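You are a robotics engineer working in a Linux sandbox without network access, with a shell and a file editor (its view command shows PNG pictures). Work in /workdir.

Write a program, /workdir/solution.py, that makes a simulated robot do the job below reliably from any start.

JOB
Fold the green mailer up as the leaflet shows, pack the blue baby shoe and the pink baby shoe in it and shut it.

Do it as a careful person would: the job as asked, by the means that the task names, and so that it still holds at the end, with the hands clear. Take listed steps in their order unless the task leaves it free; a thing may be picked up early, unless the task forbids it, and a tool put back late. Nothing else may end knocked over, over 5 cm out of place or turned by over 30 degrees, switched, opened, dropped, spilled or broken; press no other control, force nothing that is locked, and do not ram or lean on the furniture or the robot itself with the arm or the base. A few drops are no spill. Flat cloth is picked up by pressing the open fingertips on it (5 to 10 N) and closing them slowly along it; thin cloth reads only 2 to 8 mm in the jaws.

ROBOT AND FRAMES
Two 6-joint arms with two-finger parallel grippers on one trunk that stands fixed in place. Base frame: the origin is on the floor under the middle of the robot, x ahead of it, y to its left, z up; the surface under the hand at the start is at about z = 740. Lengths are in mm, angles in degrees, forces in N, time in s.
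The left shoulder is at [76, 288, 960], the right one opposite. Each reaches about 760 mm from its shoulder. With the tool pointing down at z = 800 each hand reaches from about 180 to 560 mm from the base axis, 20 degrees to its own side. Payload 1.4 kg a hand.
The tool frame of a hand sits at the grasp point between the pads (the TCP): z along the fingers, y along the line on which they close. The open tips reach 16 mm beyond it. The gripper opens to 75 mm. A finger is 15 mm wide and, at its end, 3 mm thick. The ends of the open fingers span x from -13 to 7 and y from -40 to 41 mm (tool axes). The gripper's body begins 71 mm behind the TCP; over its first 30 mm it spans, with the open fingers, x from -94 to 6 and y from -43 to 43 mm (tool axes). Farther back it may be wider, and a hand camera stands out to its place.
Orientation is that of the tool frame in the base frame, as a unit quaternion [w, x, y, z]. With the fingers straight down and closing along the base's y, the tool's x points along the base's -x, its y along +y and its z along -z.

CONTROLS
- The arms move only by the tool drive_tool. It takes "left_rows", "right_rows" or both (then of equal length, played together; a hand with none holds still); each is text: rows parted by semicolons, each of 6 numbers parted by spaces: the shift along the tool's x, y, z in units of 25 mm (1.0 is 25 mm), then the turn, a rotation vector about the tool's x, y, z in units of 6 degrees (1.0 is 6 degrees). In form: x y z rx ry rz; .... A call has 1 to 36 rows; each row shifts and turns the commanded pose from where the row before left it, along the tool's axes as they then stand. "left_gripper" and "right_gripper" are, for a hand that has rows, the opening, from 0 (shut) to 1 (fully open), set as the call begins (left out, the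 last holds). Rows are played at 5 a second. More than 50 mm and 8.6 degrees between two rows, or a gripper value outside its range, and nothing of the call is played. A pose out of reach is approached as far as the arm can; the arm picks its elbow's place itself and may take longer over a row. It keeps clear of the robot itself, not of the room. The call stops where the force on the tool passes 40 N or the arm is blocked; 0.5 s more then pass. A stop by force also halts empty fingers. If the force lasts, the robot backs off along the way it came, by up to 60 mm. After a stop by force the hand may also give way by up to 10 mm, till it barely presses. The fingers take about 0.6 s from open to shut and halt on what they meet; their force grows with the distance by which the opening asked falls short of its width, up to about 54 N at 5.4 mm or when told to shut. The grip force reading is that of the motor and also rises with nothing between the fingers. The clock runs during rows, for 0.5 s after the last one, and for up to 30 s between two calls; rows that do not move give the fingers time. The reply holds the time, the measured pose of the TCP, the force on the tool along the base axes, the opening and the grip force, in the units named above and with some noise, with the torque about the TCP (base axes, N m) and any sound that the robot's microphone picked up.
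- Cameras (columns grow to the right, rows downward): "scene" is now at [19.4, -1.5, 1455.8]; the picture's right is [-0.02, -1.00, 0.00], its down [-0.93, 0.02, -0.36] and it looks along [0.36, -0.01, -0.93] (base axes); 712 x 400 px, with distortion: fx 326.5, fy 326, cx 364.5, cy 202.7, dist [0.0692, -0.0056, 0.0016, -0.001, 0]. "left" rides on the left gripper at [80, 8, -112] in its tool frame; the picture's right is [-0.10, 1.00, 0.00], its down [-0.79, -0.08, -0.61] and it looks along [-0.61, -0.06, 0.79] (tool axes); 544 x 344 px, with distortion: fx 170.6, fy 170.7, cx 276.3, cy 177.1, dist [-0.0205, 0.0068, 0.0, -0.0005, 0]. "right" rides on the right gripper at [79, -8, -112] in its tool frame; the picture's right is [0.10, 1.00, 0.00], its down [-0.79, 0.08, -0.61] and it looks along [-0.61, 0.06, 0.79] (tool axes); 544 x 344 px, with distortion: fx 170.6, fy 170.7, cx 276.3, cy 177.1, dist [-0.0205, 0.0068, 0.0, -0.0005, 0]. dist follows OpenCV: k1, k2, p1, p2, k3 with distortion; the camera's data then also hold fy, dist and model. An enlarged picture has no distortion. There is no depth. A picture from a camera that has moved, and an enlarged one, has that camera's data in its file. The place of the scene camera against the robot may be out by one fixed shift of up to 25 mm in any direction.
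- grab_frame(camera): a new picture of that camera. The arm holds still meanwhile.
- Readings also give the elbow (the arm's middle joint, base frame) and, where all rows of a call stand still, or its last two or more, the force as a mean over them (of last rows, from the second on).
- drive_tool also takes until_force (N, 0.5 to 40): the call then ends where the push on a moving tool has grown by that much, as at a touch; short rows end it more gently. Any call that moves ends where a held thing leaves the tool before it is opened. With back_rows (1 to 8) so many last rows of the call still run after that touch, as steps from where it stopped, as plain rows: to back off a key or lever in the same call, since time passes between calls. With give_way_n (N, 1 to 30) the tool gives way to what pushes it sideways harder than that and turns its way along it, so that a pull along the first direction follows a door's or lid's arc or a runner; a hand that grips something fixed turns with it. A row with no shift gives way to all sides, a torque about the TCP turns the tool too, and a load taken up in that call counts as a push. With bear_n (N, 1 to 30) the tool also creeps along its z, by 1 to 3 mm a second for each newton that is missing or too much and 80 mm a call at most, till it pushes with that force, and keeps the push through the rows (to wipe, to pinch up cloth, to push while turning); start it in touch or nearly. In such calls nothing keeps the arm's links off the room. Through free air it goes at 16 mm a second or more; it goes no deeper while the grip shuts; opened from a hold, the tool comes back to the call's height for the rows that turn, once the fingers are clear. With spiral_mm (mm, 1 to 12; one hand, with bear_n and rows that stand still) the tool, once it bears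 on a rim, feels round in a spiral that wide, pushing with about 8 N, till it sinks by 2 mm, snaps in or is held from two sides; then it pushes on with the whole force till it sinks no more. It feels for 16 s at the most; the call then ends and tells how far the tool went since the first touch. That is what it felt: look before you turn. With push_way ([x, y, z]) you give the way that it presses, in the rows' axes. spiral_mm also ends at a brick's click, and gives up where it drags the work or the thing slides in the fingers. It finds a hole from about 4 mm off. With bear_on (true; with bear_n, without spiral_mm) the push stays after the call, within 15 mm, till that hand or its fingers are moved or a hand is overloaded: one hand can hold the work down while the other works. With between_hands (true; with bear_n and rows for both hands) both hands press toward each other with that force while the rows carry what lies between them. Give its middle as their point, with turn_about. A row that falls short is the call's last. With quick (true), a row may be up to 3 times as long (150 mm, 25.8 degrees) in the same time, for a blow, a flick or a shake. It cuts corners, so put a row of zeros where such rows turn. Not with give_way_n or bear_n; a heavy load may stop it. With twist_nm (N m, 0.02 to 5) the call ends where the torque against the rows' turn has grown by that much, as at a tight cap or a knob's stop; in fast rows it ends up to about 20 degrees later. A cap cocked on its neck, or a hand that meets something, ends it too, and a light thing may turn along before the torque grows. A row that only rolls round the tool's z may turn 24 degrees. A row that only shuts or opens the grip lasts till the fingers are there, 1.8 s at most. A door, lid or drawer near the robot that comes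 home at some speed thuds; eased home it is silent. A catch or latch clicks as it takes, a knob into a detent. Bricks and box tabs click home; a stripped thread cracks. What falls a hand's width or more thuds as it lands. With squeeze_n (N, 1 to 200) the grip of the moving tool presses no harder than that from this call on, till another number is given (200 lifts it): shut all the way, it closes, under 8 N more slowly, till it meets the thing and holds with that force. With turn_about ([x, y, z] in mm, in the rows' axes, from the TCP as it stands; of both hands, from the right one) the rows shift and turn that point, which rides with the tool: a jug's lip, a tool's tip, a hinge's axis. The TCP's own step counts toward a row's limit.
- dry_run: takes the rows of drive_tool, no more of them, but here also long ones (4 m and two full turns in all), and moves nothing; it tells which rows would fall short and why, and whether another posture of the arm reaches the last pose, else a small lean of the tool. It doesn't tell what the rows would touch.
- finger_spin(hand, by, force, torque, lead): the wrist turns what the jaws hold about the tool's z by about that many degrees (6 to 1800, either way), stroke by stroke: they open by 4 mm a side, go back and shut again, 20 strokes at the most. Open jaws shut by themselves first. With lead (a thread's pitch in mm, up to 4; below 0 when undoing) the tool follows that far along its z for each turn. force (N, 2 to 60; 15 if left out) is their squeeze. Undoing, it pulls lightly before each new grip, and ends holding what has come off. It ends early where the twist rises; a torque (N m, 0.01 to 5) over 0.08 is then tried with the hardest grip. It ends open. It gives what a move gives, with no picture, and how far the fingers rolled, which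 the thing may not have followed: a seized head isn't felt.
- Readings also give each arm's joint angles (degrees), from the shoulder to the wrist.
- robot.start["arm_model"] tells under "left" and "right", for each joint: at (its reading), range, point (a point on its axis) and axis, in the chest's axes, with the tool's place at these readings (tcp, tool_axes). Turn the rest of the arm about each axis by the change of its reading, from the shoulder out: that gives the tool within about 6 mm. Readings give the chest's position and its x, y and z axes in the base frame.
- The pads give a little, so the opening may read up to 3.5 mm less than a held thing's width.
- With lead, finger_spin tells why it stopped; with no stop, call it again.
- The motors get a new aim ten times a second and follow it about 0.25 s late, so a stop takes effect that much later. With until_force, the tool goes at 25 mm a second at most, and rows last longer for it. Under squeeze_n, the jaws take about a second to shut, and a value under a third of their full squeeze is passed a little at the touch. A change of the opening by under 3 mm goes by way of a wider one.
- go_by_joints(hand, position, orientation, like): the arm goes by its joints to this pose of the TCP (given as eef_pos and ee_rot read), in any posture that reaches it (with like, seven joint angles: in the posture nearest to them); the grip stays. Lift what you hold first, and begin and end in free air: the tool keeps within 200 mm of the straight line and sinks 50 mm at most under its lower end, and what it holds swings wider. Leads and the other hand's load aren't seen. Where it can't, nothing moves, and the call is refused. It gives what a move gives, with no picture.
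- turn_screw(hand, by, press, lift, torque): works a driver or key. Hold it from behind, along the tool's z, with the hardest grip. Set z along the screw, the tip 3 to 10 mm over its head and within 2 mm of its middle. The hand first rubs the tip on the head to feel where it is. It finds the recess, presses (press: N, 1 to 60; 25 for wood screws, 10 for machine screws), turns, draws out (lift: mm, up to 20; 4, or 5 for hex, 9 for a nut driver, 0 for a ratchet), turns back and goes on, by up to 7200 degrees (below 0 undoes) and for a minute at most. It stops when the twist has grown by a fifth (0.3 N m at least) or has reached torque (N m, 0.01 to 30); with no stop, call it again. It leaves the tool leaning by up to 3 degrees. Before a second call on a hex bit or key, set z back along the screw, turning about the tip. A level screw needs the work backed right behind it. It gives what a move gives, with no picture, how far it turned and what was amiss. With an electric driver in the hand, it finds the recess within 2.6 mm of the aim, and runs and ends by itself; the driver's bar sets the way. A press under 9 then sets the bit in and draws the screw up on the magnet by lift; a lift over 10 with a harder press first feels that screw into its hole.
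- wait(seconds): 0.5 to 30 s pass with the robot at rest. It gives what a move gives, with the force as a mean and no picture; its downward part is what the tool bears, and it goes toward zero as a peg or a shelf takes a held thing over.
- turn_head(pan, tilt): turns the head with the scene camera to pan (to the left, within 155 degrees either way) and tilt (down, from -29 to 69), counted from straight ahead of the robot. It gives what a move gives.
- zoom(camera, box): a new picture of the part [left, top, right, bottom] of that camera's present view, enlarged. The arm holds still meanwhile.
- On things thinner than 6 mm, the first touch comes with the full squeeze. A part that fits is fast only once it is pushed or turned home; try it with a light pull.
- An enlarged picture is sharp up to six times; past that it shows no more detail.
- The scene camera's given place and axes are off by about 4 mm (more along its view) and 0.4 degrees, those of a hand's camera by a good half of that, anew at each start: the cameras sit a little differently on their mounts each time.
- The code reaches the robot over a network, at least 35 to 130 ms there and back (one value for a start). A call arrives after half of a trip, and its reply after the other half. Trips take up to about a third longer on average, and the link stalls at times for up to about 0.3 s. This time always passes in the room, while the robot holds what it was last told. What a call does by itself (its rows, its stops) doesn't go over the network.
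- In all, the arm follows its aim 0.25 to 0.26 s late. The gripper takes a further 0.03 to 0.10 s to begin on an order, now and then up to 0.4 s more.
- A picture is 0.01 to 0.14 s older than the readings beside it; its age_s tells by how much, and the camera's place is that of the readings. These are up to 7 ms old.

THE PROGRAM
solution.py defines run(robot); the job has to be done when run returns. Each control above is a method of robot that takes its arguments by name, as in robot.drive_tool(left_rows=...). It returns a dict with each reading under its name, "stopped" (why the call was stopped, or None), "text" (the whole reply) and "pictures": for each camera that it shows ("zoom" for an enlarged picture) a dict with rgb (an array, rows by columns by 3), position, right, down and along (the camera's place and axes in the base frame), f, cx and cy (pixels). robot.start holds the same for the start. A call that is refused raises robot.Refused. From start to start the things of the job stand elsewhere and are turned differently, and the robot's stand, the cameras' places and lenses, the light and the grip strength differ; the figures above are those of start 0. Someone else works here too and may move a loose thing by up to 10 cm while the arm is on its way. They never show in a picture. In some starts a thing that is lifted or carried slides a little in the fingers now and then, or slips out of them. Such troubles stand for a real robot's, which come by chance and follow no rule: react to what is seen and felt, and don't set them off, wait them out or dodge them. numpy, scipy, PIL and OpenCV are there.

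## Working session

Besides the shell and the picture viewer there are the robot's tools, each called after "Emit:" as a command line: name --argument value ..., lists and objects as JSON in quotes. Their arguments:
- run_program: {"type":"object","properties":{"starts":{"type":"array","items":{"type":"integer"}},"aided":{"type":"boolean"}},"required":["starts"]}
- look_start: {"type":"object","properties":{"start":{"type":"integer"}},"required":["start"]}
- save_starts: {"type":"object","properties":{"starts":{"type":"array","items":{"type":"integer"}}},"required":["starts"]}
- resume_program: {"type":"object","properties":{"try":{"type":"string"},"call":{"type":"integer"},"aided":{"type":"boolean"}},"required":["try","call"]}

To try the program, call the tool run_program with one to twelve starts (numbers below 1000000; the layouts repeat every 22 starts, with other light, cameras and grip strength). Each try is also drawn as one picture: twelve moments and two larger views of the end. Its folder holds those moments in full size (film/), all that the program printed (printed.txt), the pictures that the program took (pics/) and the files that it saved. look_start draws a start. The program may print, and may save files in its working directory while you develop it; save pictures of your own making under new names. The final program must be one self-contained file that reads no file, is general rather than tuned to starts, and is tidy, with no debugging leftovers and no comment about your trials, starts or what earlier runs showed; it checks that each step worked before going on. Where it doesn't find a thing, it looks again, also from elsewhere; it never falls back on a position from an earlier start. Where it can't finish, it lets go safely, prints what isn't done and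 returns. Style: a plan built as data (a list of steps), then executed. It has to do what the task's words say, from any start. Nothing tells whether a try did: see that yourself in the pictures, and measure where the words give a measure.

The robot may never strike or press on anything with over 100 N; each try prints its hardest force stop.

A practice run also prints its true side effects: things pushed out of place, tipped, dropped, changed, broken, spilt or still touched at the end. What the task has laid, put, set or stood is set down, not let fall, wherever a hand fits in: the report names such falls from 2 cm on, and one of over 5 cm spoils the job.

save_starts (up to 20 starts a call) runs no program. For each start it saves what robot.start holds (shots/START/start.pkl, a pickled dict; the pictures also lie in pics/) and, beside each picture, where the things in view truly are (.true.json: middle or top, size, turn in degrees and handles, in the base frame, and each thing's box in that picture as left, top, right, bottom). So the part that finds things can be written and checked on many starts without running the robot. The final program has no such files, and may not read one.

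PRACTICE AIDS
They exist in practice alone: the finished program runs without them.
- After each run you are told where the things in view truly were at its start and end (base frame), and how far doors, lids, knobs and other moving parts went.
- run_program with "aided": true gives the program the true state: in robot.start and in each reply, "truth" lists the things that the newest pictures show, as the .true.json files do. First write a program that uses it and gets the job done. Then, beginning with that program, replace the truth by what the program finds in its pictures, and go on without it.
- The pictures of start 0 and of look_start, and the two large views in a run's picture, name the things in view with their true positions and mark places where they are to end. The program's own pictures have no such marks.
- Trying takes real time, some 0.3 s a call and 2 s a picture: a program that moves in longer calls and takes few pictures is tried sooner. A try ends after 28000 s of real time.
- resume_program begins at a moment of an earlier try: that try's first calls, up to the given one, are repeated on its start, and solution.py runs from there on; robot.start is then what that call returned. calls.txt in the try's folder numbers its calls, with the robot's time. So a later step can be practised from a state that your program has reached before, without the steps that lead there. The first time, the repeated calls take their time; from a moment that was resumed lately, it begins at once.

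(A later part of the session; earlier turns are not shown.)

```bash
cd /workdir/dev; sed -n 286,330p p6.py; cat p7.py; cat d1.py; cat build.py
```

```text
        self.hands.move(arm, *map(swing, steps(top, last, 7)), pace=pace)

    def fold_back(self, arm):
        def swing(angle):
            def ramp(angles, values):
                return np.interp(angle, angles, values)
            at = vec(ramp((80, 110), (100, 55)), 63.7, 0) + ramp((110, 145), (146, 90)) * ray(V, angle) + 7 * ray(V, angle - 90)
            return Way(at, tool(ramp((85, 130), (68, 35)), ramp((60, 90), (160, 178)), ramp((60, 90), (-110, -92))))

        first = min(self.mailer.folds["back"], 80) - 12
        self.hands.travel(arm, vec(200, 0, 150), Way(swing(first).at + 70 * U, swing(first).axes), opening=0)
        self.bend(arm, swing, first, 160, 80, pace=15)
        self.hands.move(arm, swing(80).at + 80 * U)

    def fold_front(self, arm):
        def swing(angle):
            low = max(0, 1 - angle / 60)
            at = vec(30, -63.7, 1.3 - 11 * low) + (58 + 12 * low) * ray(-V, angle) + 4 * ray(-V, angle - 90)
            return Way(at, tool(np.interp(angle, (30, 120), (16, 3)), 90, 0), 3 * ray(-V, angle + 90) - 2 * low * ray(-V, angle))

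        first = min(self.mailer.folds["front"], 75)
        start = swing(first)
        self.hands.travel(arm, vec(180, 0, 160), Way(vec(130, -125, 120), tool(8, 90, 0)), start.at + vec(0, -15, 45),
                          start.at - 15 * V, opening=0)
        self.bend(arm, swing, first, 160, 75, pace=12)
        self.hands.move(arm, swing(75).at + 50 * Z, vec(160, -100, 130))

    def turn_ear(self, arm, way):
        """Swings an ear inward, pushing low down, where the wall that bears it does not give."""
        def swing(angle):
            along, behind = turn(Z, -way * angle) @ U, turn(Z, -way * angle) @ V * way
            toward = np.interp(angle, (0, 60), (155, 174)) if way > 0 else 178
            return Way(vec(84.2, 65 * way, 16) + 46 * along + 5 * behind, tool(55, toward, toward + 90),
                       -np.clip(angle / 15, 0, 1) * behind)

        first = min(self.mailer.folds[f"{arm.name} {'back' if way > 0 else 'front'} ear"], 10) - 28
        start = swing(first)
        outward = 0.75 * max(way, 0) * V - start.axes[:, 2]
        self.hands.travel(arm, *[Way(start.at + back * outward, start.axes) for back in (80, 40)], opening=0)
        self.hands.move(arm, *map(swing, steps(first, 108, 10)), pace=12, rest=8)
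        self.hands.move(arm, *map(swing, steps(108, 45, 12)), vec(185, 40 * way, 70), pace=12)

    def fold_ears(self, arm):
        """Pushes both ears of one side far into the box with the two open fingers."""
        hands = self.hands


# ---------------------------------------------------------------- the plan

# work: what one hand does; hold: how the other hand holds the mailer meanwhile; least and most: the angles that creases
# have once the step is done; watch: the creases that may move in it, each with the span that it may move in.
Step = namedtuple("Step", "name hand work hold least watch most", defaults=(None, {}, None, {}))

WALLS = {"back": (20, 105), "front": (10, 105), "lid": (-10, 25), "left wing": (-10, 100)}
LID = {"lid": (-10, 25), "left wing": (-10, 110), "right wing": (-10, 110), "tuck": (-5, 80)}
NEAR_SIDE = (Job.pin, ON_NEAR_SIDE)


def ears(side):
    return {f"{side} front ear": (-20, 110), f"{side} back ear": (-20, 110)}


def edge_stage(crease, hand, flap, pin, least):
    return [Step(f"lift the edge of the {crease} flap", hand, (Job.pry, flap), (Job.pin, pin), {crease: least}, {crease: (0, 50)})]


def wall_stage(wall, work):
    watch = {**WALLS, f"left {wall} ear": (-20, 5), f"right {wall} ear": (-20, 5)}
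    return [Step(f"fold the {wall} wall up", "left", (work,), NEAR_SIDE, {wall: 70}, watch)]


def upright_steps(side, hold, least):
    return [Step("stand the back wall upright", "left", (Job.right_back,), NEAR_SIDE, {"back": least}, WALLS),
            Step("stand the front wall upright", side, (Job.right_front,), hold, {"front": least}, WALLS)]


def ear_stage(side):
    watch = {**WALLS, **ears(side)}
    turns = [Step(f"turn the {side} {wall} ear inward", side, (Job.turn_ear, way), NEAR_SIDE, {f"{side} {wall} ear": 40}, watch)
             for wall, way in (("front", -1), ("back", 1))]
    fold = Step(f"fold the {side} ears in", side, (Job.fold_ears,), NEAR_SIDE, dict.fromkeys(ears(side), 72), watch)
    return [step for work in (*turns, fold) for step in (*upright_steps(side, NEAR_SIDE, 78), work)]


def side_step(side, hold):
    return Step(f"fold the {side} wall over the ears until it clicks", side, (Job.roll_side,), hold,
                {f"{side} outer": 78, f"{side} top": 78}, {**WALLS, f"{side} outer": (0, 100), f"{side} inner": (0, 130)})


# Each stage is a list of steps. Steps that are done already are passed over; a stage that fails is begun again.
PLAN = [
    [Step("find the mailer", None, (Job.survey,))],
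    [Step("learn the right arm's errors", "right", (Job.calibrate,))],
    [Step("learn the left arm's errors", "left", (Job.calibrate,))],
    [Step("find the shoes and a place to work", None, (Job.plan_room,)),
     Step("set aside the shoes that are in the way", None, (Job.clear_way,)),
     Step("slide the mailer to that place", None, (Job.slide_blank,))],
    edge_stage("right inner", "right", INNER_EDGE, ON_FAR_SIDE, 10),
    edge_stage("left inner", "left", INNER_EDGE, ON_FAR_SIDE, 10),
    edge_stage("left wing", "left", WING_EDGE, ON_LID, 9),
    edge_stage("front", "left", FRONT_EDGE, ON_BASE_REAR, 20),
    [Step("lift the back wall", "left", (Job.lift_back,), (Job.pin, ON_BASE), {"back": 25}, {**WALLS, "back": (0, 70)})],
    wall_stage("back", Job.fold_back),
    wall_stage("front", Job.fold_front),
    ear_stage("left"),
    ear_stage("right"),
    [*upright_steps("left", NEAR_SIDE, 84), side_step("right", (Job.pin, IN_BOX))],
    [Step("lay the left wing back", "left", (Job.lay_wing,), (Job.clamp,), {}, WALLS, {"left wing": 8}),
     side_step("left", (Job.clamp,))],
    [Step("pack the blue shoe", None, (Job.pack, "blue"))],
    [Step("pack the pink shoe", None, (Job.pack, "pink"))],
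    [Step("fold the left wing", "left", (Job.fold_wing,), (Job.clamp,), {"left wing": 75}, LID)],
    [Step("fold the right wing", "right", (Job.fold_wing,), (Job.clamp,), {"right wing": 75}, LID)],
    [Step("fold the tuck", "right", (Job.fold_tuck,), (Job.back_up,), {"tuck": 30}, LID)],
    [Step("shut the lid", "right", (Job.shut_lid,), (Job.back_up,), {"lid": 84}, {"lid": (0, 98)})],
]
ATTEMPTS = 4


def is_done(job, step, share=1.0):
    folds = job.mailer.folds
    return (all(folds[crease] >= share * least for crease, least in step.least.items())
            and all(folds[crease] * share <= most for crease, most in step.most.items()))


def carry_out(job, step):
    arm = step.hand and getattr(job.hands, step.hand)
    if step.hold:
        job.withdraw(arm)
        job.take_hold(job.hands.other(arm), step.hold)
    step.work[0](job, arm, *step.work[1:])
    if step.hold:
        job.withdraw(arm)
        job.look(step.watch)
    if not is_done(job, step, 0.9):
        raise Failed("it measures " + ", ".join(f"{crease} {job.mailer.folds[crease]:.0f} degrees"
                                                for crease in {**step.least, **step.most}))


def run_stage(job, stage):
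    for _ in range(ATTEMPTS):
        try:
            for step in stage:
                if not (step.hold and is_done(job, step)):
                    carry_out(job, step)
            return True
        except Failed as trouble:
            print(f"Trouble in the step '{step.name}': {trouble}.")
            job.recover(step.watch)
    return False


def run(robot):
    job = Job(robot)
    for number, stage in enumerate(PLAN):
        if not run_stage(job, stage):
            print("Not done: " + "; ".join(later[-1].name for later in PLAN[number:]) + ".")
            break
    job.clear_hands()


# ---- dev hooks
import pickle, io, base64, zlib, traceback, time
np.set_printoptions(precision=1, suppress=True, linewidth=200)
class Tap:
    def __init__(s, robot, n=0): s.r=robot; s.n=n; s.start=robot.start; s.Refused=robot.Refused; s.t=0; s.truth={t['name']:t for t in robot.start.get('truth',[])}; s.fresh=set()
    def __getattr__(s,name):
        f=getattr(s.r,name)
        def call(**k):
            r=f(**k); s.n+=1; s.t=r.get('time',s.t)
            if r.get('truth') and r.get('pictures'): s.truth.update({t['name']:t for t in r['truth']}); s.fresh={t['name'] for t in r['truth']}
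            return r
        return call
class Pk(pickle.Pickler):
    def persistent_id(s,o):
        if isinstance(o,Tap): return 'robot'
        if isinstance(o,np.ndarray) and o.size>50000 and o.dtype==np.float32: return 'None'
        if isinstance(o,type) and globals().get(o.__name__) is o and not o.__module__.startswith(('numpy','scipy')): return o.__name__
        if callable(o) and getattr(o,'__qualname__','').startswith('Job.'): return o.__qualname__
def ck(job,name):
    with open(f'ck_{name}_{job.robot.n}.pkl','wb') as f: Pk(f).dump(job)
def unck(robot):
    tap=Tap(robot,RESUME[1])
    class Up(pickle.Unpickler):
        def persistent_load(s,k): return tap if k=='robot' else eval(k)
    job=Up(io.BytesIO(zlib.decompress(base64.b64decode(RESUME[2])))).load()
    for a,h in job.holds.items(): job.holds[a]=next(s.hold for st in PLAN for s in st if s.hold and repr(s.hold)==repr(h))
    return job
def short(n):
    n=n.replace('green mailer ','').replace(' wall','').replace('lid wing','wing')
    return 'tuck' if 'tuck' in n else n
def abbr(n):
    w=n.split(); return ''.join(x[0].upper() for x in w[:-1])+w[-1][:3]
def log(*a):
    with open('log.txt','a') as f: print(*a,file=f)
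def state(job,watch=()):
    m=job.mailer; T=job.robot.truth; t=T.get('green mailer'); s='[%d %.0fs]'%(job.robot.n,job.robot.t)
    if m: s+=' %.0f,%.0f,%.0f'%(m.x,m.y,m.yaw)
    if m and t: s+=' d(%.0f,%.0f,%.0f)'%(m.x-t['centre'][0],m.y-t['centre'][1],wrap(m.yaw-t['yaw']))+(' tilt%s'%t['tilt'] if t.get('tilt') else '')
    true={short(k):v['now'] for k,v in T.items() if 'now' in v}; last=job.__dict__.setdefault('dev_last',{})
    for n in (m.folds if m else ()):
        pair=(m.folds[n],true.get(n,m.folds[n]))
        if np.abs(np.subtract(pair,last.get(n,(0,0)))).max()>2.5: last[n]=pair; s+=' %s=%.0f/%.0f'%(abbr(n),*pair)
    return s
def st(job,arm,say=''):
    h=job.hands; log('    [%d]'%job.robot.n,say,arm.name[0],'aim',h.aimed(arm),'err',h.where(arm)-h.aimed(arm),'F',h.felt(arm),'w%.0f'%arm.opening)
def peek(job,say=''):
    job.eyes.mailer_view(job.mailer); log('    peek',say,state(job))
def hook(cls,name,after=None,before=None):
    f=getattr(cls,name)
    def g(*a,**k):
        if before: before(*a,**k)
        r=f(*a,**k)
        if after: after(r,*a,**k)
        return r
    g.__qualname__=f.__qualname__+'_'; setattr(cls,name,g)
_carry_out=carry_out
def carry_out(job,step):
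    try: _carry_out(job,step)
    except Failed as e:
        log('  FAILED',step.name,'::',str(e)[:150],[f.name+':%d'%f.lineno for f in traceback.extract_tb(e.__traceback__)][2:-1],state(job))
        for a in job.hands.both: st(job,a)
        if job.mailer: peek(job)
        raise
    log(step.name[:34],state(job))
_arm_errors=arm_errors
def arm_errors(arm,s,b):
    r=_arm_errors(arm,s,b); arm.dev_fit=np.array(r[1]); return r
hook(Arm,'allow_for',lambda r,a,e: log('  errors',e,'misfit',a.dev_fit))
hook(Room,'route',lambda r,s,b,g,sh: log('  front',s.front,'left',s.left,'route',r.round().tolist(),'gap',round(s.gap(s.swept(r))),[(x.colour,x.at[:2].round().tolist(),round(x.heading)) for x in sh]))
hook(Job,'stroke',lambda r,j,g: log('  stroke',g,pose_of(j.mailer)))
hook(Job,'pick_up',lambda r,j,a,c: (log('  picked',r.at,round(r.heading),j.robot.truth.get(c+' baby shoe',{}).get('centre')),st(j,a)))
hook(Job,'set_down',lambda r,j,a,f: log('  set down',a.aim.at))
def run(robot):
    job=unck(robot) if RESUME else Job(Tap(robot))
    first=int(RESUME[0]) if RESUME else 0; DEVJOB.append(job)
    globals().get('prepare',lambda j:0)(job)
    for number,stage in list(enumerate(PLAN))[first:LAST]:
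        if not run_stage(job,stage): print('gave up at',number); break
        ck(job,number+1)
    else:
        if LAST is not None: return
    job.clear_hands()
_take=Hands.take
def take(s,reply):
    _take(s,reply)
    fn=[f.name for f in traceback.extract_stack() if f.name in Job.__dict__ or f.name in('touch','press','settle','grip')]
    with open('trace.txt','a') as f:
        print(s.robot.n,'%.1f'%s.robot.t,'>'.join(fn[-2:]),*[f'| {a.name[0]} {s.aimed(a)} e{s.where(a)-s.aimed(a)} F{s.felt(a)} w{a.opening:.0f} q{a.angles.round().astype(int)}'.replace('[ ','[').replace('[ ','[') for a in s.both],reply.get('stopped') or '',' '.join(l for l in reply['text'].splitlines() if 'heard' in l),file=f)
Hands.take=take
_measure=measure
def measure(pic,m,doubts):
    t0=time.process_time(); r=_measure(pic,m,doubts)
    if doubts and DEVJOB:
        tap=DEVJOB[0].robot; true={short(k):v['now'] for k,v in tap.truth.items() if 'now' in v and k in tap.fresh}
        sh=dict(rgb=pic.rgb.astype(np.uint8),position=pic.eye,right=pic.axes[:,0],down=pic.axes[:,1],along=pic.axes[:,2],f=pic.focal[0],cx=pic.centre[0],cy=pic.centre[1])
        with open(f'look_{tap.n}.pkl','wb') as f: pickle.dump((sh,pic.wood,(m.x,m.y,m.yaw,m.folds),doubts,true,r.folds,time.process_time()-t0),f)
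    return r
DEVJOB=[]
#!/usr/bin/env python3
# build.py final | build.py LAST [run stage] : dev build (extra hooks in x.py)
import sys,glob,zlib,base64,subprocess,os
src=''.join(open(f'/workdir/dev/p{k}.py').read() for k in range(8))
if sys.argv[1]!='final':
    r='None'
    if len(sys.argv)>2:
        run,name=sys.argv[2:4]; fs=sorted(glob.glob(f'/workdir/runs/{run}*/ck_{name}_*.pkl')); assert len(fs)==1,fs
        f=fs[0]; n=int(f[:-4].split('_')[-1]); r=repr((name,n,base64.b64encode(zlib.compress(open(f,'rb').read())).decode()))
        print('try',f.split('/')[-2],'call',n)
    src+=open('/workdir/dev/d1.py').read()+open('/workdir/dev/x.py').read()+f'\nLAST={sys.argv[1]}\nRESUME={r}\n'
open('/workdir/solution.py','w').write(src)
subprocess.run('python3 -m py_compile /workdir/solution.py; python3 -m pyflakes /workdir/solution.py 2>/dev/null',shell=True)
```

```bash
cd /workdir/dev; cat p0.py p1.py p2.py
```

```text
"""Folds the green mailer, packs both baby shoes in it and shuts it."""
import re
from collections import namedtuple
from contextlib import suppress
from copy import copy
from functools import cached_property
from itertools import product

import cv2
import numpy as np
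from scipy import ndimage
from scipy.optimize import least_squares, minimize
from scipy.spatial.distance import cdist
from scipy.spatial.transform import Rotation

TABLE_Z = 740.0
U, V, Z = np.eye(3)


class Failed(Exception):
    """A step did not reach its goal."""


class Slipped(Failed):
    """What the jaws had between them has left them."""

    def __init__(self, row):
        super().__init__("the thing slipped out of the fingers")
        self.row = row


# ---------------------------------------------------------------- geometry

def vec(*values):
    return np.array(values, float)


def unit(v):
    return np.asarray(v, float) / np.linalg.norm(v)


def sin(deg):
    return np.sin(np.radians(deg))


def cos(deg):
    return np.cos(np.radians(deg))


def wrap(deg):
    return (deg + 180) % 360 - 180


def turn(axis, deg):
    x, y, z = unit(axis)
    k = np.array([[0, -z, y], [z, 0, -x], [-y, x, 0]])
    return np.eye(3) + sin(deg) * k + (1 - cos(deg)) * k @ k


def rotvec(matrix):
    return Rotation.from_matrix(matrix).as_rotvec()


def rotmat(vector):
    return Rotation.from_rotvec(vector).as_matrix()


def grip_axes(along, camera):
    """Tool axes with the fingers pointing `along` and the hand's camera on the side `camera`."""
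    z = unit(along)
    x = unit(camera - np.dot(camera, z) * z)
    return np.column_stack([x, np.cross(z, x), z])


def tool(lean, toward, camera):
    """Tool axes: the fingers lean from straight down toward one azimuth, the camera stands toward another."""
    return turn([sin(toward), -cos(toward), 0], lean) @ grip_axes(-Z, vec(cos(camera), sin(camera), 0))


def steps(first, last, pitch):
    return np.linspace(first, last, int(np.ceil(abs(last - first) / pitch)) + 1)


# ---------------------------------------------------------------- the mailer
# Mailer frame: origin under the middle of the base, u to the right, v toward the lid, z up.

CARD = 2.6
Panel = namedtuple("Panel", "parent hinge out outline")


def both_halves(half):
    return half + [(-u, v) for u, v in half[::-1]]


def cut_blank():
    """The panels of the flat blank: each one's parent, a point of its crease, the way out from it and its outline."""
    ear = [(84.2, 67), (139.5, 67), (143.5, 71), (143.5, 118.3), (119, 132), (84.2, 134.3)]
    wing = [(77, 138), (86, 139.5), (97, 144.5), (108, 152), (119, 163), (130, 177), (139.5, 191.5), (139.5, 230),
            (77, 253)]
    panels = {
        "base": (None, (0, 0), V, both_halves([(87.6, -63.7), (87.6, 63.7)])),
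        "front": ("base", (0, -63.7), -V, both_halves([(5, -126), (11, -136), (84.2, -136), (84.2, -63.7)])),
        "back": ("base", (0, 63.7), V, both_halves([(84.2, 63.7), (84.2, 136)])),
        "lid": ("back", (0, 136), V, both_halves([(77, 136), (77, 259)])),
        "tuck": ("lid", (0, 259), V, both_halves([(71.7, 259), (71.7, 303), (70, 311), (66, 318), (59, 323), (50, 325)])),
    }
    for name, side in (("right", 1), ("left", -1)):
        for part, parent, outline in (
                ("front ear", "front", [(u, -v) for u, v in ear[::-1]]),
                ("back ear", "back", ear),
                ("wing", "lid", wing),
                ("outer", "base", [(87.6, -65), (160.6, -65), (160.6, 65), (87.6, 65)]),
                ("top", name + " outer", [(160.6, -61), (166.6, -61), (166.6, 61), (160.6, 61)]),
                ("inner", name + " top", [(166.6, -61), (236.8, -57.5), (236.8, 57.5), (166.6, 61)])):
            panels[f"{name} {part}"] = (parent, (side * outline[0][0], 0), side * U,
                                        [(side * u, v) for u, v in outline[::side]])
    return {name: Panel(parent, vec(*hinge, CARD / 2), out, np.array([(u, v, CARD / 2) for u, v in outline]))
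            for name, (parent, hinge, out, outline) in panels.items()}


PANELS = cut_blank()


def draw_blank():
    """A map of the flat blank, two cells to the mm, that holds the index of the panel in each cell."""
    cells = np.full((1400, 1400), -1, np.int16)
    for index, panel in enumerate(PANELS.values()):
        cv2.fillPoly(cells, [np.round(panel.outline[:, 1::-1] * 2 + 700).astype(np.int32)], index)
    return cells


BLANK = draw_blank()


def panel_at(points):
    cell = np.clip(points[..., :2] * 2 + 700.5, 0, 1399).astype(int)
    return BLANK[cell[..., 0], cell[..., 1]]


Rim = namedtuple("Rim", "panel at along out crease")


def trace_rims(pitch=5):
    """Points on the outlines of all panels, the ways along and out there, and the crease that runs there, if any."""
    found = []
    for index, panel in enumerate(PANELS.values()):
        for a, b in zip(panel.outline, np.roll(panel.outline, -1, 0)):
            count = int(np.linalg.norm(b - a) / pitch)
            found += [(index, a + (b - a) * (k + 0.5) / count, unit(b - a)) for k in range(count)]
    index, at, along = map(np.array, zip(*found))
    out = np.cross(along, Z)
    neighbour = panel_at(at + out)
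    return Rim(index, at, along, out, np.where(neighbour < 0, -1, np.maximum(index, neighbour)))


RIMS = trace_rims()


def carried_by(name):
    """A panel and all those that hang on it."""
    return [name] + [other for child, panel in PANELS.items() if panel.parent == name for other in carried_by(child)]


class Mailer:
    """Where the mailer lies (base frame) and how far each crease is folded."""

    def __init__(self, x, y, yaw, folds=()):
        self.x, self.y, self.yaw = x, y, yaw
        self.origin, self.axes = vec(x, y, TABLE_Z), turn(Z, yaw)
        self.folds = {**dict.fromkeys(PANELS, 0.0), **dict(folds)}

    def changed(self, shift=(0, 0, 0), folds=()):
        return Mailer(self.x + shift[0], self.y + shift[1], self.yaw + shift[2], {**self.folds, **dict(folds)})

    @cached_property
    def placements(self):
        """For each panel, the turn and shift that take it from the flat blank to the base frame."""
        placed = {None: (self.axes, self.origin)}
        for name, panel in PANELS.items():
            rot, shift = placed[panel.parent]
            fold = turn(vec(panel.out[1], -panel.out[0], 0), self.folds[name])
            placed[name] = rot @ fold, shift + rot @ (panel.hinge - fold @ panel.hinge)
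        del placed[None]
        return placed

    @cached_property
    def stacked(self):
        return [np.array(column) for column in zip(*self.placements.values())]

    def place(self, panel, points):
        """Takes points of the flat blank, each on the panel with the given index, to the base frame."""
        rots, shifts = self.stacked
        return np.einsum("nij,nj->ni", rots[panel], points) + shifts[panel]

    def hits(self, eye, points):
        """For each point, how far along the line from the eye to it the first panel lies (1 is at the point)."""
        rots, shifts = self.stacked
        starts, rays = (eye - shifts)[:, None] @ rots, (points - eye) @ rots
        shares = (CARD / 2 - starts[..., 2]) / (rays[..., 2] + 1e-9)
        hit = panel_at(starts + shares[..., None] * rays) == np.arange(len(PANELS))[:, None]
        return np.where(hit & (shares > 0), shares, np.inf).min(0)

    def edges(self, eye):
        """The cuts and the sharp creases that show from the eye, on the card's faces toward it."""
        rots, shifts = self.stacked
        facing = np.sign(((eye - shifts) * rots[:, :, 2]).sum(1) - CARD / 2)
        rim = select(RIMS, np.abs([*self.folds.values(), 90])[RIMS.crease] > 25)
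        rim = rim._replace(at=rim.at + facing[rim.panel, None] * CARD / 2 * Z)
        return select(rim, self.hits(eye, self.place(rim.panel, rim.at)) > 0.995)

    def outline(self, eye, names=PANELS):
        """The edges of the named panels that stand out against the table."""
        rim = self.edges(eye)
        beyond = [self.hits(eye, self.place(rim.panel, rim.at + gap * rim.out)) for gap in (2.5, 7)]
        return select(rim, np.isinf(beyond).all(0) & np.isin(list(PANELS), list(names))[rim.panel])


def select(columns, which):
    return type(columns)(*(column[which] for column in columns))


# ---------------------------------------------------------------- arms

JOINTS = [0, 1, 3, 4, 5, 6]
JOINT_STIFFNESS = vec(200, 200, 200, 28, 13, 8)  # N m per radian

FULL_OPENING = 75.0
SHUT_TIP = vec(-1, 0, 16)

# A point of a path: where the working point of the hand is, the tool's axes and the force that it bears with.
Way = namedtuple("Way", "at axes force", defaults=(None, np.zeros(3)))


class Chain:
    """The kinematics of one arm, in the base frame."""

    def __init__(self, model, chest):
        self.zero = np.array(model["at"], float)[JOINTS]
        self.limits = np.array(model["range"], float)[JOINTS]
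        self.points = np.array(model["point"], float)[JOINTS] + chest
        self.axes = np.array(model["axis"], float)[JOINTS]
        self.axes /= np.linalg.norm(self.axes, axis=1)[:, None]
        self.tcp = np.array(model["tcp"], float) + chest
        self.tool = Rotation.from_matrix(np.array(model["tool_axes"], float).T).as_matrix()

    def amended(self, errors):
        """The chain with these errors: six joint offsets, the foot's shift and tilt, and the two long links' lengths."""
        chain, tilt = copy(self), rotmat(np.radians([*errors[9:11], 0]))
        points = np.vstack([self.points, self.tcp])
        for joint, more in zip((2, 3), errors[11:13]):
            points[joint:] += more * unit(self.points[joint] - self.points[joint - 1])
        points = (points - points[0]) @ tilt.T + points[0] + errors[6:9]
        chain.zero, chain.points, chain.tcp = self.zero - errors[:6], points[:6], points[6]
        chain.axes, chain.tool = self.axes @ tilt.T, tilt @ self.tool
        return chain

    def forward(self, q):
        rot, shift, points, axes = np.eye(3), np.zeros(3), [], []
        for angle, axis, point in zip(q - self.zero, self.axes, self.points):
            points.append(rot @ point + shift)
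            axes.append(rot @ axis)
            step = turn(axis, angle)
            shift = shift + rot @ (point - step @ point)
            rot = rot @ step
        return rot @ self.tcp + shift, rot @ self.tool, np.array(points), np.array(axes)

    def inverse(self, at, axes, q):
        """The joint angles of a pose, and how many degrees they stay inside their limits."""
        for _ in range(40):
            tcp, rot, points, joint_axes = self.forward(q)
            miss = np.r_[at - tcp, 150 * rotvec(axes @ rot.T)]
            if np.abs(miss).max() < 0.05:
                break
            jac = np.r_[np.cross(joint_axes, tcp - points).T, 150 * joint_axes.T]
            change = np.degrees(np.linalg.solve(jac.T @ jac + 25 * np.eye(6), jac.T @ miss))
            q = q + change * min(1, 20 / np.abs(change).max())
            q[2] = max(q[2], -10)
        if np.abs(miss).max() > 1:
            return q, -99.0
        return q, min((q - self.limits[:, 0]).min(), (self.limits[:, 1] - q).min())


class Arm:
    """One arm. Its paths are given in its own view of the mailer frame, where u counts toward its own side."""
    load = None
    squeezing = False

    def __init__(self, start, name):
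        self.name, self.side = name, 1 if name == "right" else -1
        self.mirror = np.diag([self.side, 1, 1.0])
        self.tool_mirror = np.diag([1, self.side, 1.0])
        self.chain = self.true_chain = Chain(start["arm_model"][name], vec(*start["chest position"]))
        self.errors = np.zeros(19)  # those of the chain, then the shift and turn of the camera on its mount
        self.tip = SHUT_TIP
        self.read(start)
        self.start_over()

    def read(self, reply):
        w, x, y, z = reply[self.name + "_ee_rot"]
        self.reading = vec(*reply[self.name + "_eef_pos"]), Rotation.from_quat([x, y, z, w]).as_matrix()
        self.angles = self.chain.inverse(*self.reading, vec(*reply[self.name + "_joint angles"])[JOINTS])[0]
        self.force = vec(*reply[self.name + "_wrist_force"])
        self.opening = float(reply[self.name + "_gripper_width"])

    def start_over(self):
        """Takes the measured pose for the commanded one."""
        self.told, self.told_angles, self.bias = self.reading, self.angles, np.zeros(3)
        self.aim = Way(*self.actual())

    def actual(self):
        tcp, axes = self.true_chain.forward(self.angles)[:2]
        return tcp + axes @ self.tip, axes

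    def allow_for(self, errors):
        self.errors, self.true_chain = errors, self.chain.amended(errors)
        tcp, axes = self.true_chain.forward(self.told_angles)[:2]
        self.aim = Way(tcp + axes @ self.tip, axes)

    def offset(self, at):
        """How far from a point the hand is found when its readings put it there."""
        return self.true_chain.forward(self.chain.inverse(at, tool(0, 0, 180), self.chain.zero)[0])[0] - at

    def margin(self, at, axes):
        """How many degrees the joints stay inside their limits with the shut fingertips at a pose."""
        return self.true_chain.inverse(at - axes @ SHUT_TIP, axes, self.chain.zero)[1]

    def work_with(self, tip):
        """Makes another point of the hand the one that paths move."""
        tip = self.tool_mirror @ tip
        self.aim = self.aim._replace(at=self.aim.at + self.aim.axes @ (tip - self.tip))
        self.tip = tip

    def row_to(self, way):
        """The row that takes the hand to a way point (base frame), allowing for the arm's errors and its give."""
        at = way.at + self.bias
        q, margin = self.true_chain.inverse(at - way.axes @ self.tip, way.axes, self.told_angles)
        _, _, points, axes = self.true_chain.forward(q)
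        torques = np.cross(axes, at - points) @ way.force / 1000
        goal, goal_axes = self.chain.forward(q + np.degrees(torques / JOINT_STIFFNESS))[:2]
        if margin < 0:
            raise Failed(f"the {self.name} hand cannot reach {np.round(way.at)}")
        at, axes = self.told
        self.told, self.told_angles = (goal, goal_axes), q
        return np.r_[axes.T @ (goal - at) / 25, np.degrees(rotvec(axes.T @ goal_axes)) / 6]


def tip_corner(arm):
    """How far the fingertip's lowest corner lies under its middle."""
    return np.abs(arm.aim.axes[2]) @ [6, 3, 0]


class Hands:
    """Moves the two arms along paths given in the mailer frame."""

    def __init__(self, robot):
        self.robot = robot
        self.left, self.right = Arm(robot.start, "left"), Arm(robot.start, "right")
        self.both = self.left, self.right
        self.frame = Mailer(390, 0, -90)
        self.heard = ""

    def other(self, arm):
        return self.left if arm is self.right else self.right

    def to_base(self, arm, way, axes):
        way = way if isinstance(way, Way) else Way(way)
        rot = self.frame.axes @ arm.mirror
        axes = axes if way.axes is None else rot @ way.axes @ arm.tool_mirror
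        return Way(self.frame.origin + rot @ np.asarray(way.at, float), axes, rot @ np.asarray(way.force, float))

    def own(self, arm, point):
        return arm.mirror @ self.frame.axes.T @ (point - self.frame.origin)

    def where(self, arm):
        return self.own(arm, arm.actual()[0])

    def aimed(self, arm):
        return self.own(arm, arm.aim.at)

    def felt(self, arm):
        return arm.mirror @ self.frame.axes.T @ arm.force

    def move(self, arm, *path, opening=None, **how):
        self.move_together({arm: path}, {} if opening is None else {arm: opening}, **how)

    def move_together(self, paths, openings=None, **how):
        aims = {}
        for arm, path in paths.items():
            aims[arm] = [arm.aim]
            for way in path:
                aims[arm].append(self.to_base(arm, way, aims[arm][-1].axes))
        self.follow(aims, openings, **how)

    def follow(self, aims, openings=None, pace=30, rest=0, **extra):
        """Plays way points (base frame) at so many mm a row, all arms in step, then `rest` still rows."""
        ways = {arm: [] for arm in aims}
        for k in range(1, max(map(len, aims.values()))):
            legs = {arm: (aim[min(k, len(aim)) - 1], aim[min(k, len(aim) - 1)]) for arm, aim in aims.items()}
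            count = 1 + int(max(max(np.linalg.norm(b.at - a.at) / pace, np.linalg.norm(b.force - a.force) / 3,
                                    np.degrees(np.linalg.norm(rotvec(a.axes.T @ b.axes))) / 7) for a, b in legs.values()))
            for arm, (a, b) in legs.items():
                swing = rotvec(a.axes.T @ b.axes)
                ways[arm] += [Way(a.at + t * (b.at - a.at), a.axes @ rotmat(t * swing), a.force + t * (b.force - a.force))
                              for t in np.arange(1, count + 1) / count]
        before = {arm: (arm.told, arm.told_angles) for arm in aims}
        try:
            rows = {arm: [arm.row_to(way) for way in ways[arm]] + [np.zeros(6)] * rest for arm in aims}
        except Failed:
            for arm in aims:
                arm.told, arm.told_angles = before[arm]
            raise
        for arm in aims:
            arm.aim = aims[arm][-1]
        extra.update({arm.name + "_gripper": width / FULL_OPENING for arm, width in (openings or {}).items()})
        for k in range(0, max(map(len, rows.values())), 36):
            biases = {arm: arm.bias for arm in aims}
            try:
                self.drive({arm: part[k:k + 36] for arm, part in rows.items()}, extra)
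            except Slipped as slip:
                if any(arm.load for arm in aims):
                    raise
                left = {arm: ways[arm][min(k + slip.row, len(ways[arm])) - 1:] for arm in aims}
                for arm in aims:
                    arm.bias = biases[arm]
                return self.follow({arm: [arm.aim._replace(force=left[arm][0].force)] + left[arm] for arm in aims},
                                   None, pace + 0.1, rest, **extra)

    def drive(self, rows, extra):
        texts = {arm.name + "_rows": ";".join(" ".join(f"{x:.4f}" for x in row) for row in part)
                 for arm, part in rows.items()}
        reply = self.robot.drive_tool(**texts, **extra)
        self.take(reply)
        short = [line for line in reply["text"].splitlines() if "out of reach" in line]
        if reply["stopped"] or short:
            for arm in rows:
                arm.start_over()
            why = reply["stopped"] or short[0]
            if "left the tool" in why:
                row = re.search(r"row (\d+)", why)
                raise Slipped(int(row[1]) if row else 36)
            raise Failed(f"a move was cut short ({why})")

    def grip(self, arm, opening, rows=5, newtons=200):
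        arm.squeezing = newtons < 200
        self.follow({arm: [arm.aim] * 2}, {arm: opening}, rest=rows - 1, squeeze_n=newtons)

    def wait(self, seconds):
        self.take(self.robot.wait(seconds=seconds))

    def take(self, reply):
        for arm in self.both:
            arm.read(reply)
        self.heard += "".join(line for line in reply["text"].splitlines() if "sound" in line or "heard" in line)

    def settle(self, *arms, within=0.8, tries=3):
        """Works off what the joints' friction leaves between the aim and the hand."""
        for _ in range(tries):
            misses = {arm: arm.actual()[0] - arm.aim.at for arm in arms}
            if max(np.abs(miss).max() for miss in misses.values()) < within:
                break
            for arm, miss in misses.items():
                arm.bias = np.clip(arm.bias - 0.9 * miss, -15, 15)
            self.follow({arm: [arm.aim] * 2 for arm in arms}, rest=1)

    def travel(self, arm, *path, **how):
        """A move through free air, which needs none of the last pose's corrections."""
        arm.bias = np.zeros(3)
        self.move(arm, *path, **how)

    def touch(self, arm, at):
        """Sets the hand down near a point; returns the height at which it just touches, or 0 beyond the table."""
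        at = at + tip_corner(arm) * Z
        self.move(arm, at + 8 * Z, pace=15, rest=2)
        self.settle(arm, within=1.2, tries=2)
        for height in (2, -2, -6, -10, -14):
            self.move(arm, at + height * Z, pace=4, rest=2)
            if arm.force[2] > 3.5:
                return self.where(arm)[2] + (arm.force[2] - 2) / 7.5
        return 0

    def press(self, points, newtons, brace=(0, 0, 0)):
        """Bears down with shut fingertips on a point for each arm, and sideways with the force `brace`."""
        points = {arm: at + tip_corner(arm) * Z for arm, at in points.items()}
        self.move_together({arm: [at - Z] for arm, at in points.items()}, pace=3, rest=1)
        asked = dict.fromkeys(points, 0)
        for _ in range(4):
            for arm in points:
                asked[arm] += min(0.6 * (newtons - arm.force[2]), 10)
            self.move_together({arm: [Way(at - Z, None, brace - asked[arm] * Z)] for arm, at in points.items()},
                               pace=3, rest=1)
            if min(arm.force[2] for arm in points) > 0.85 * newtons:
                return
```

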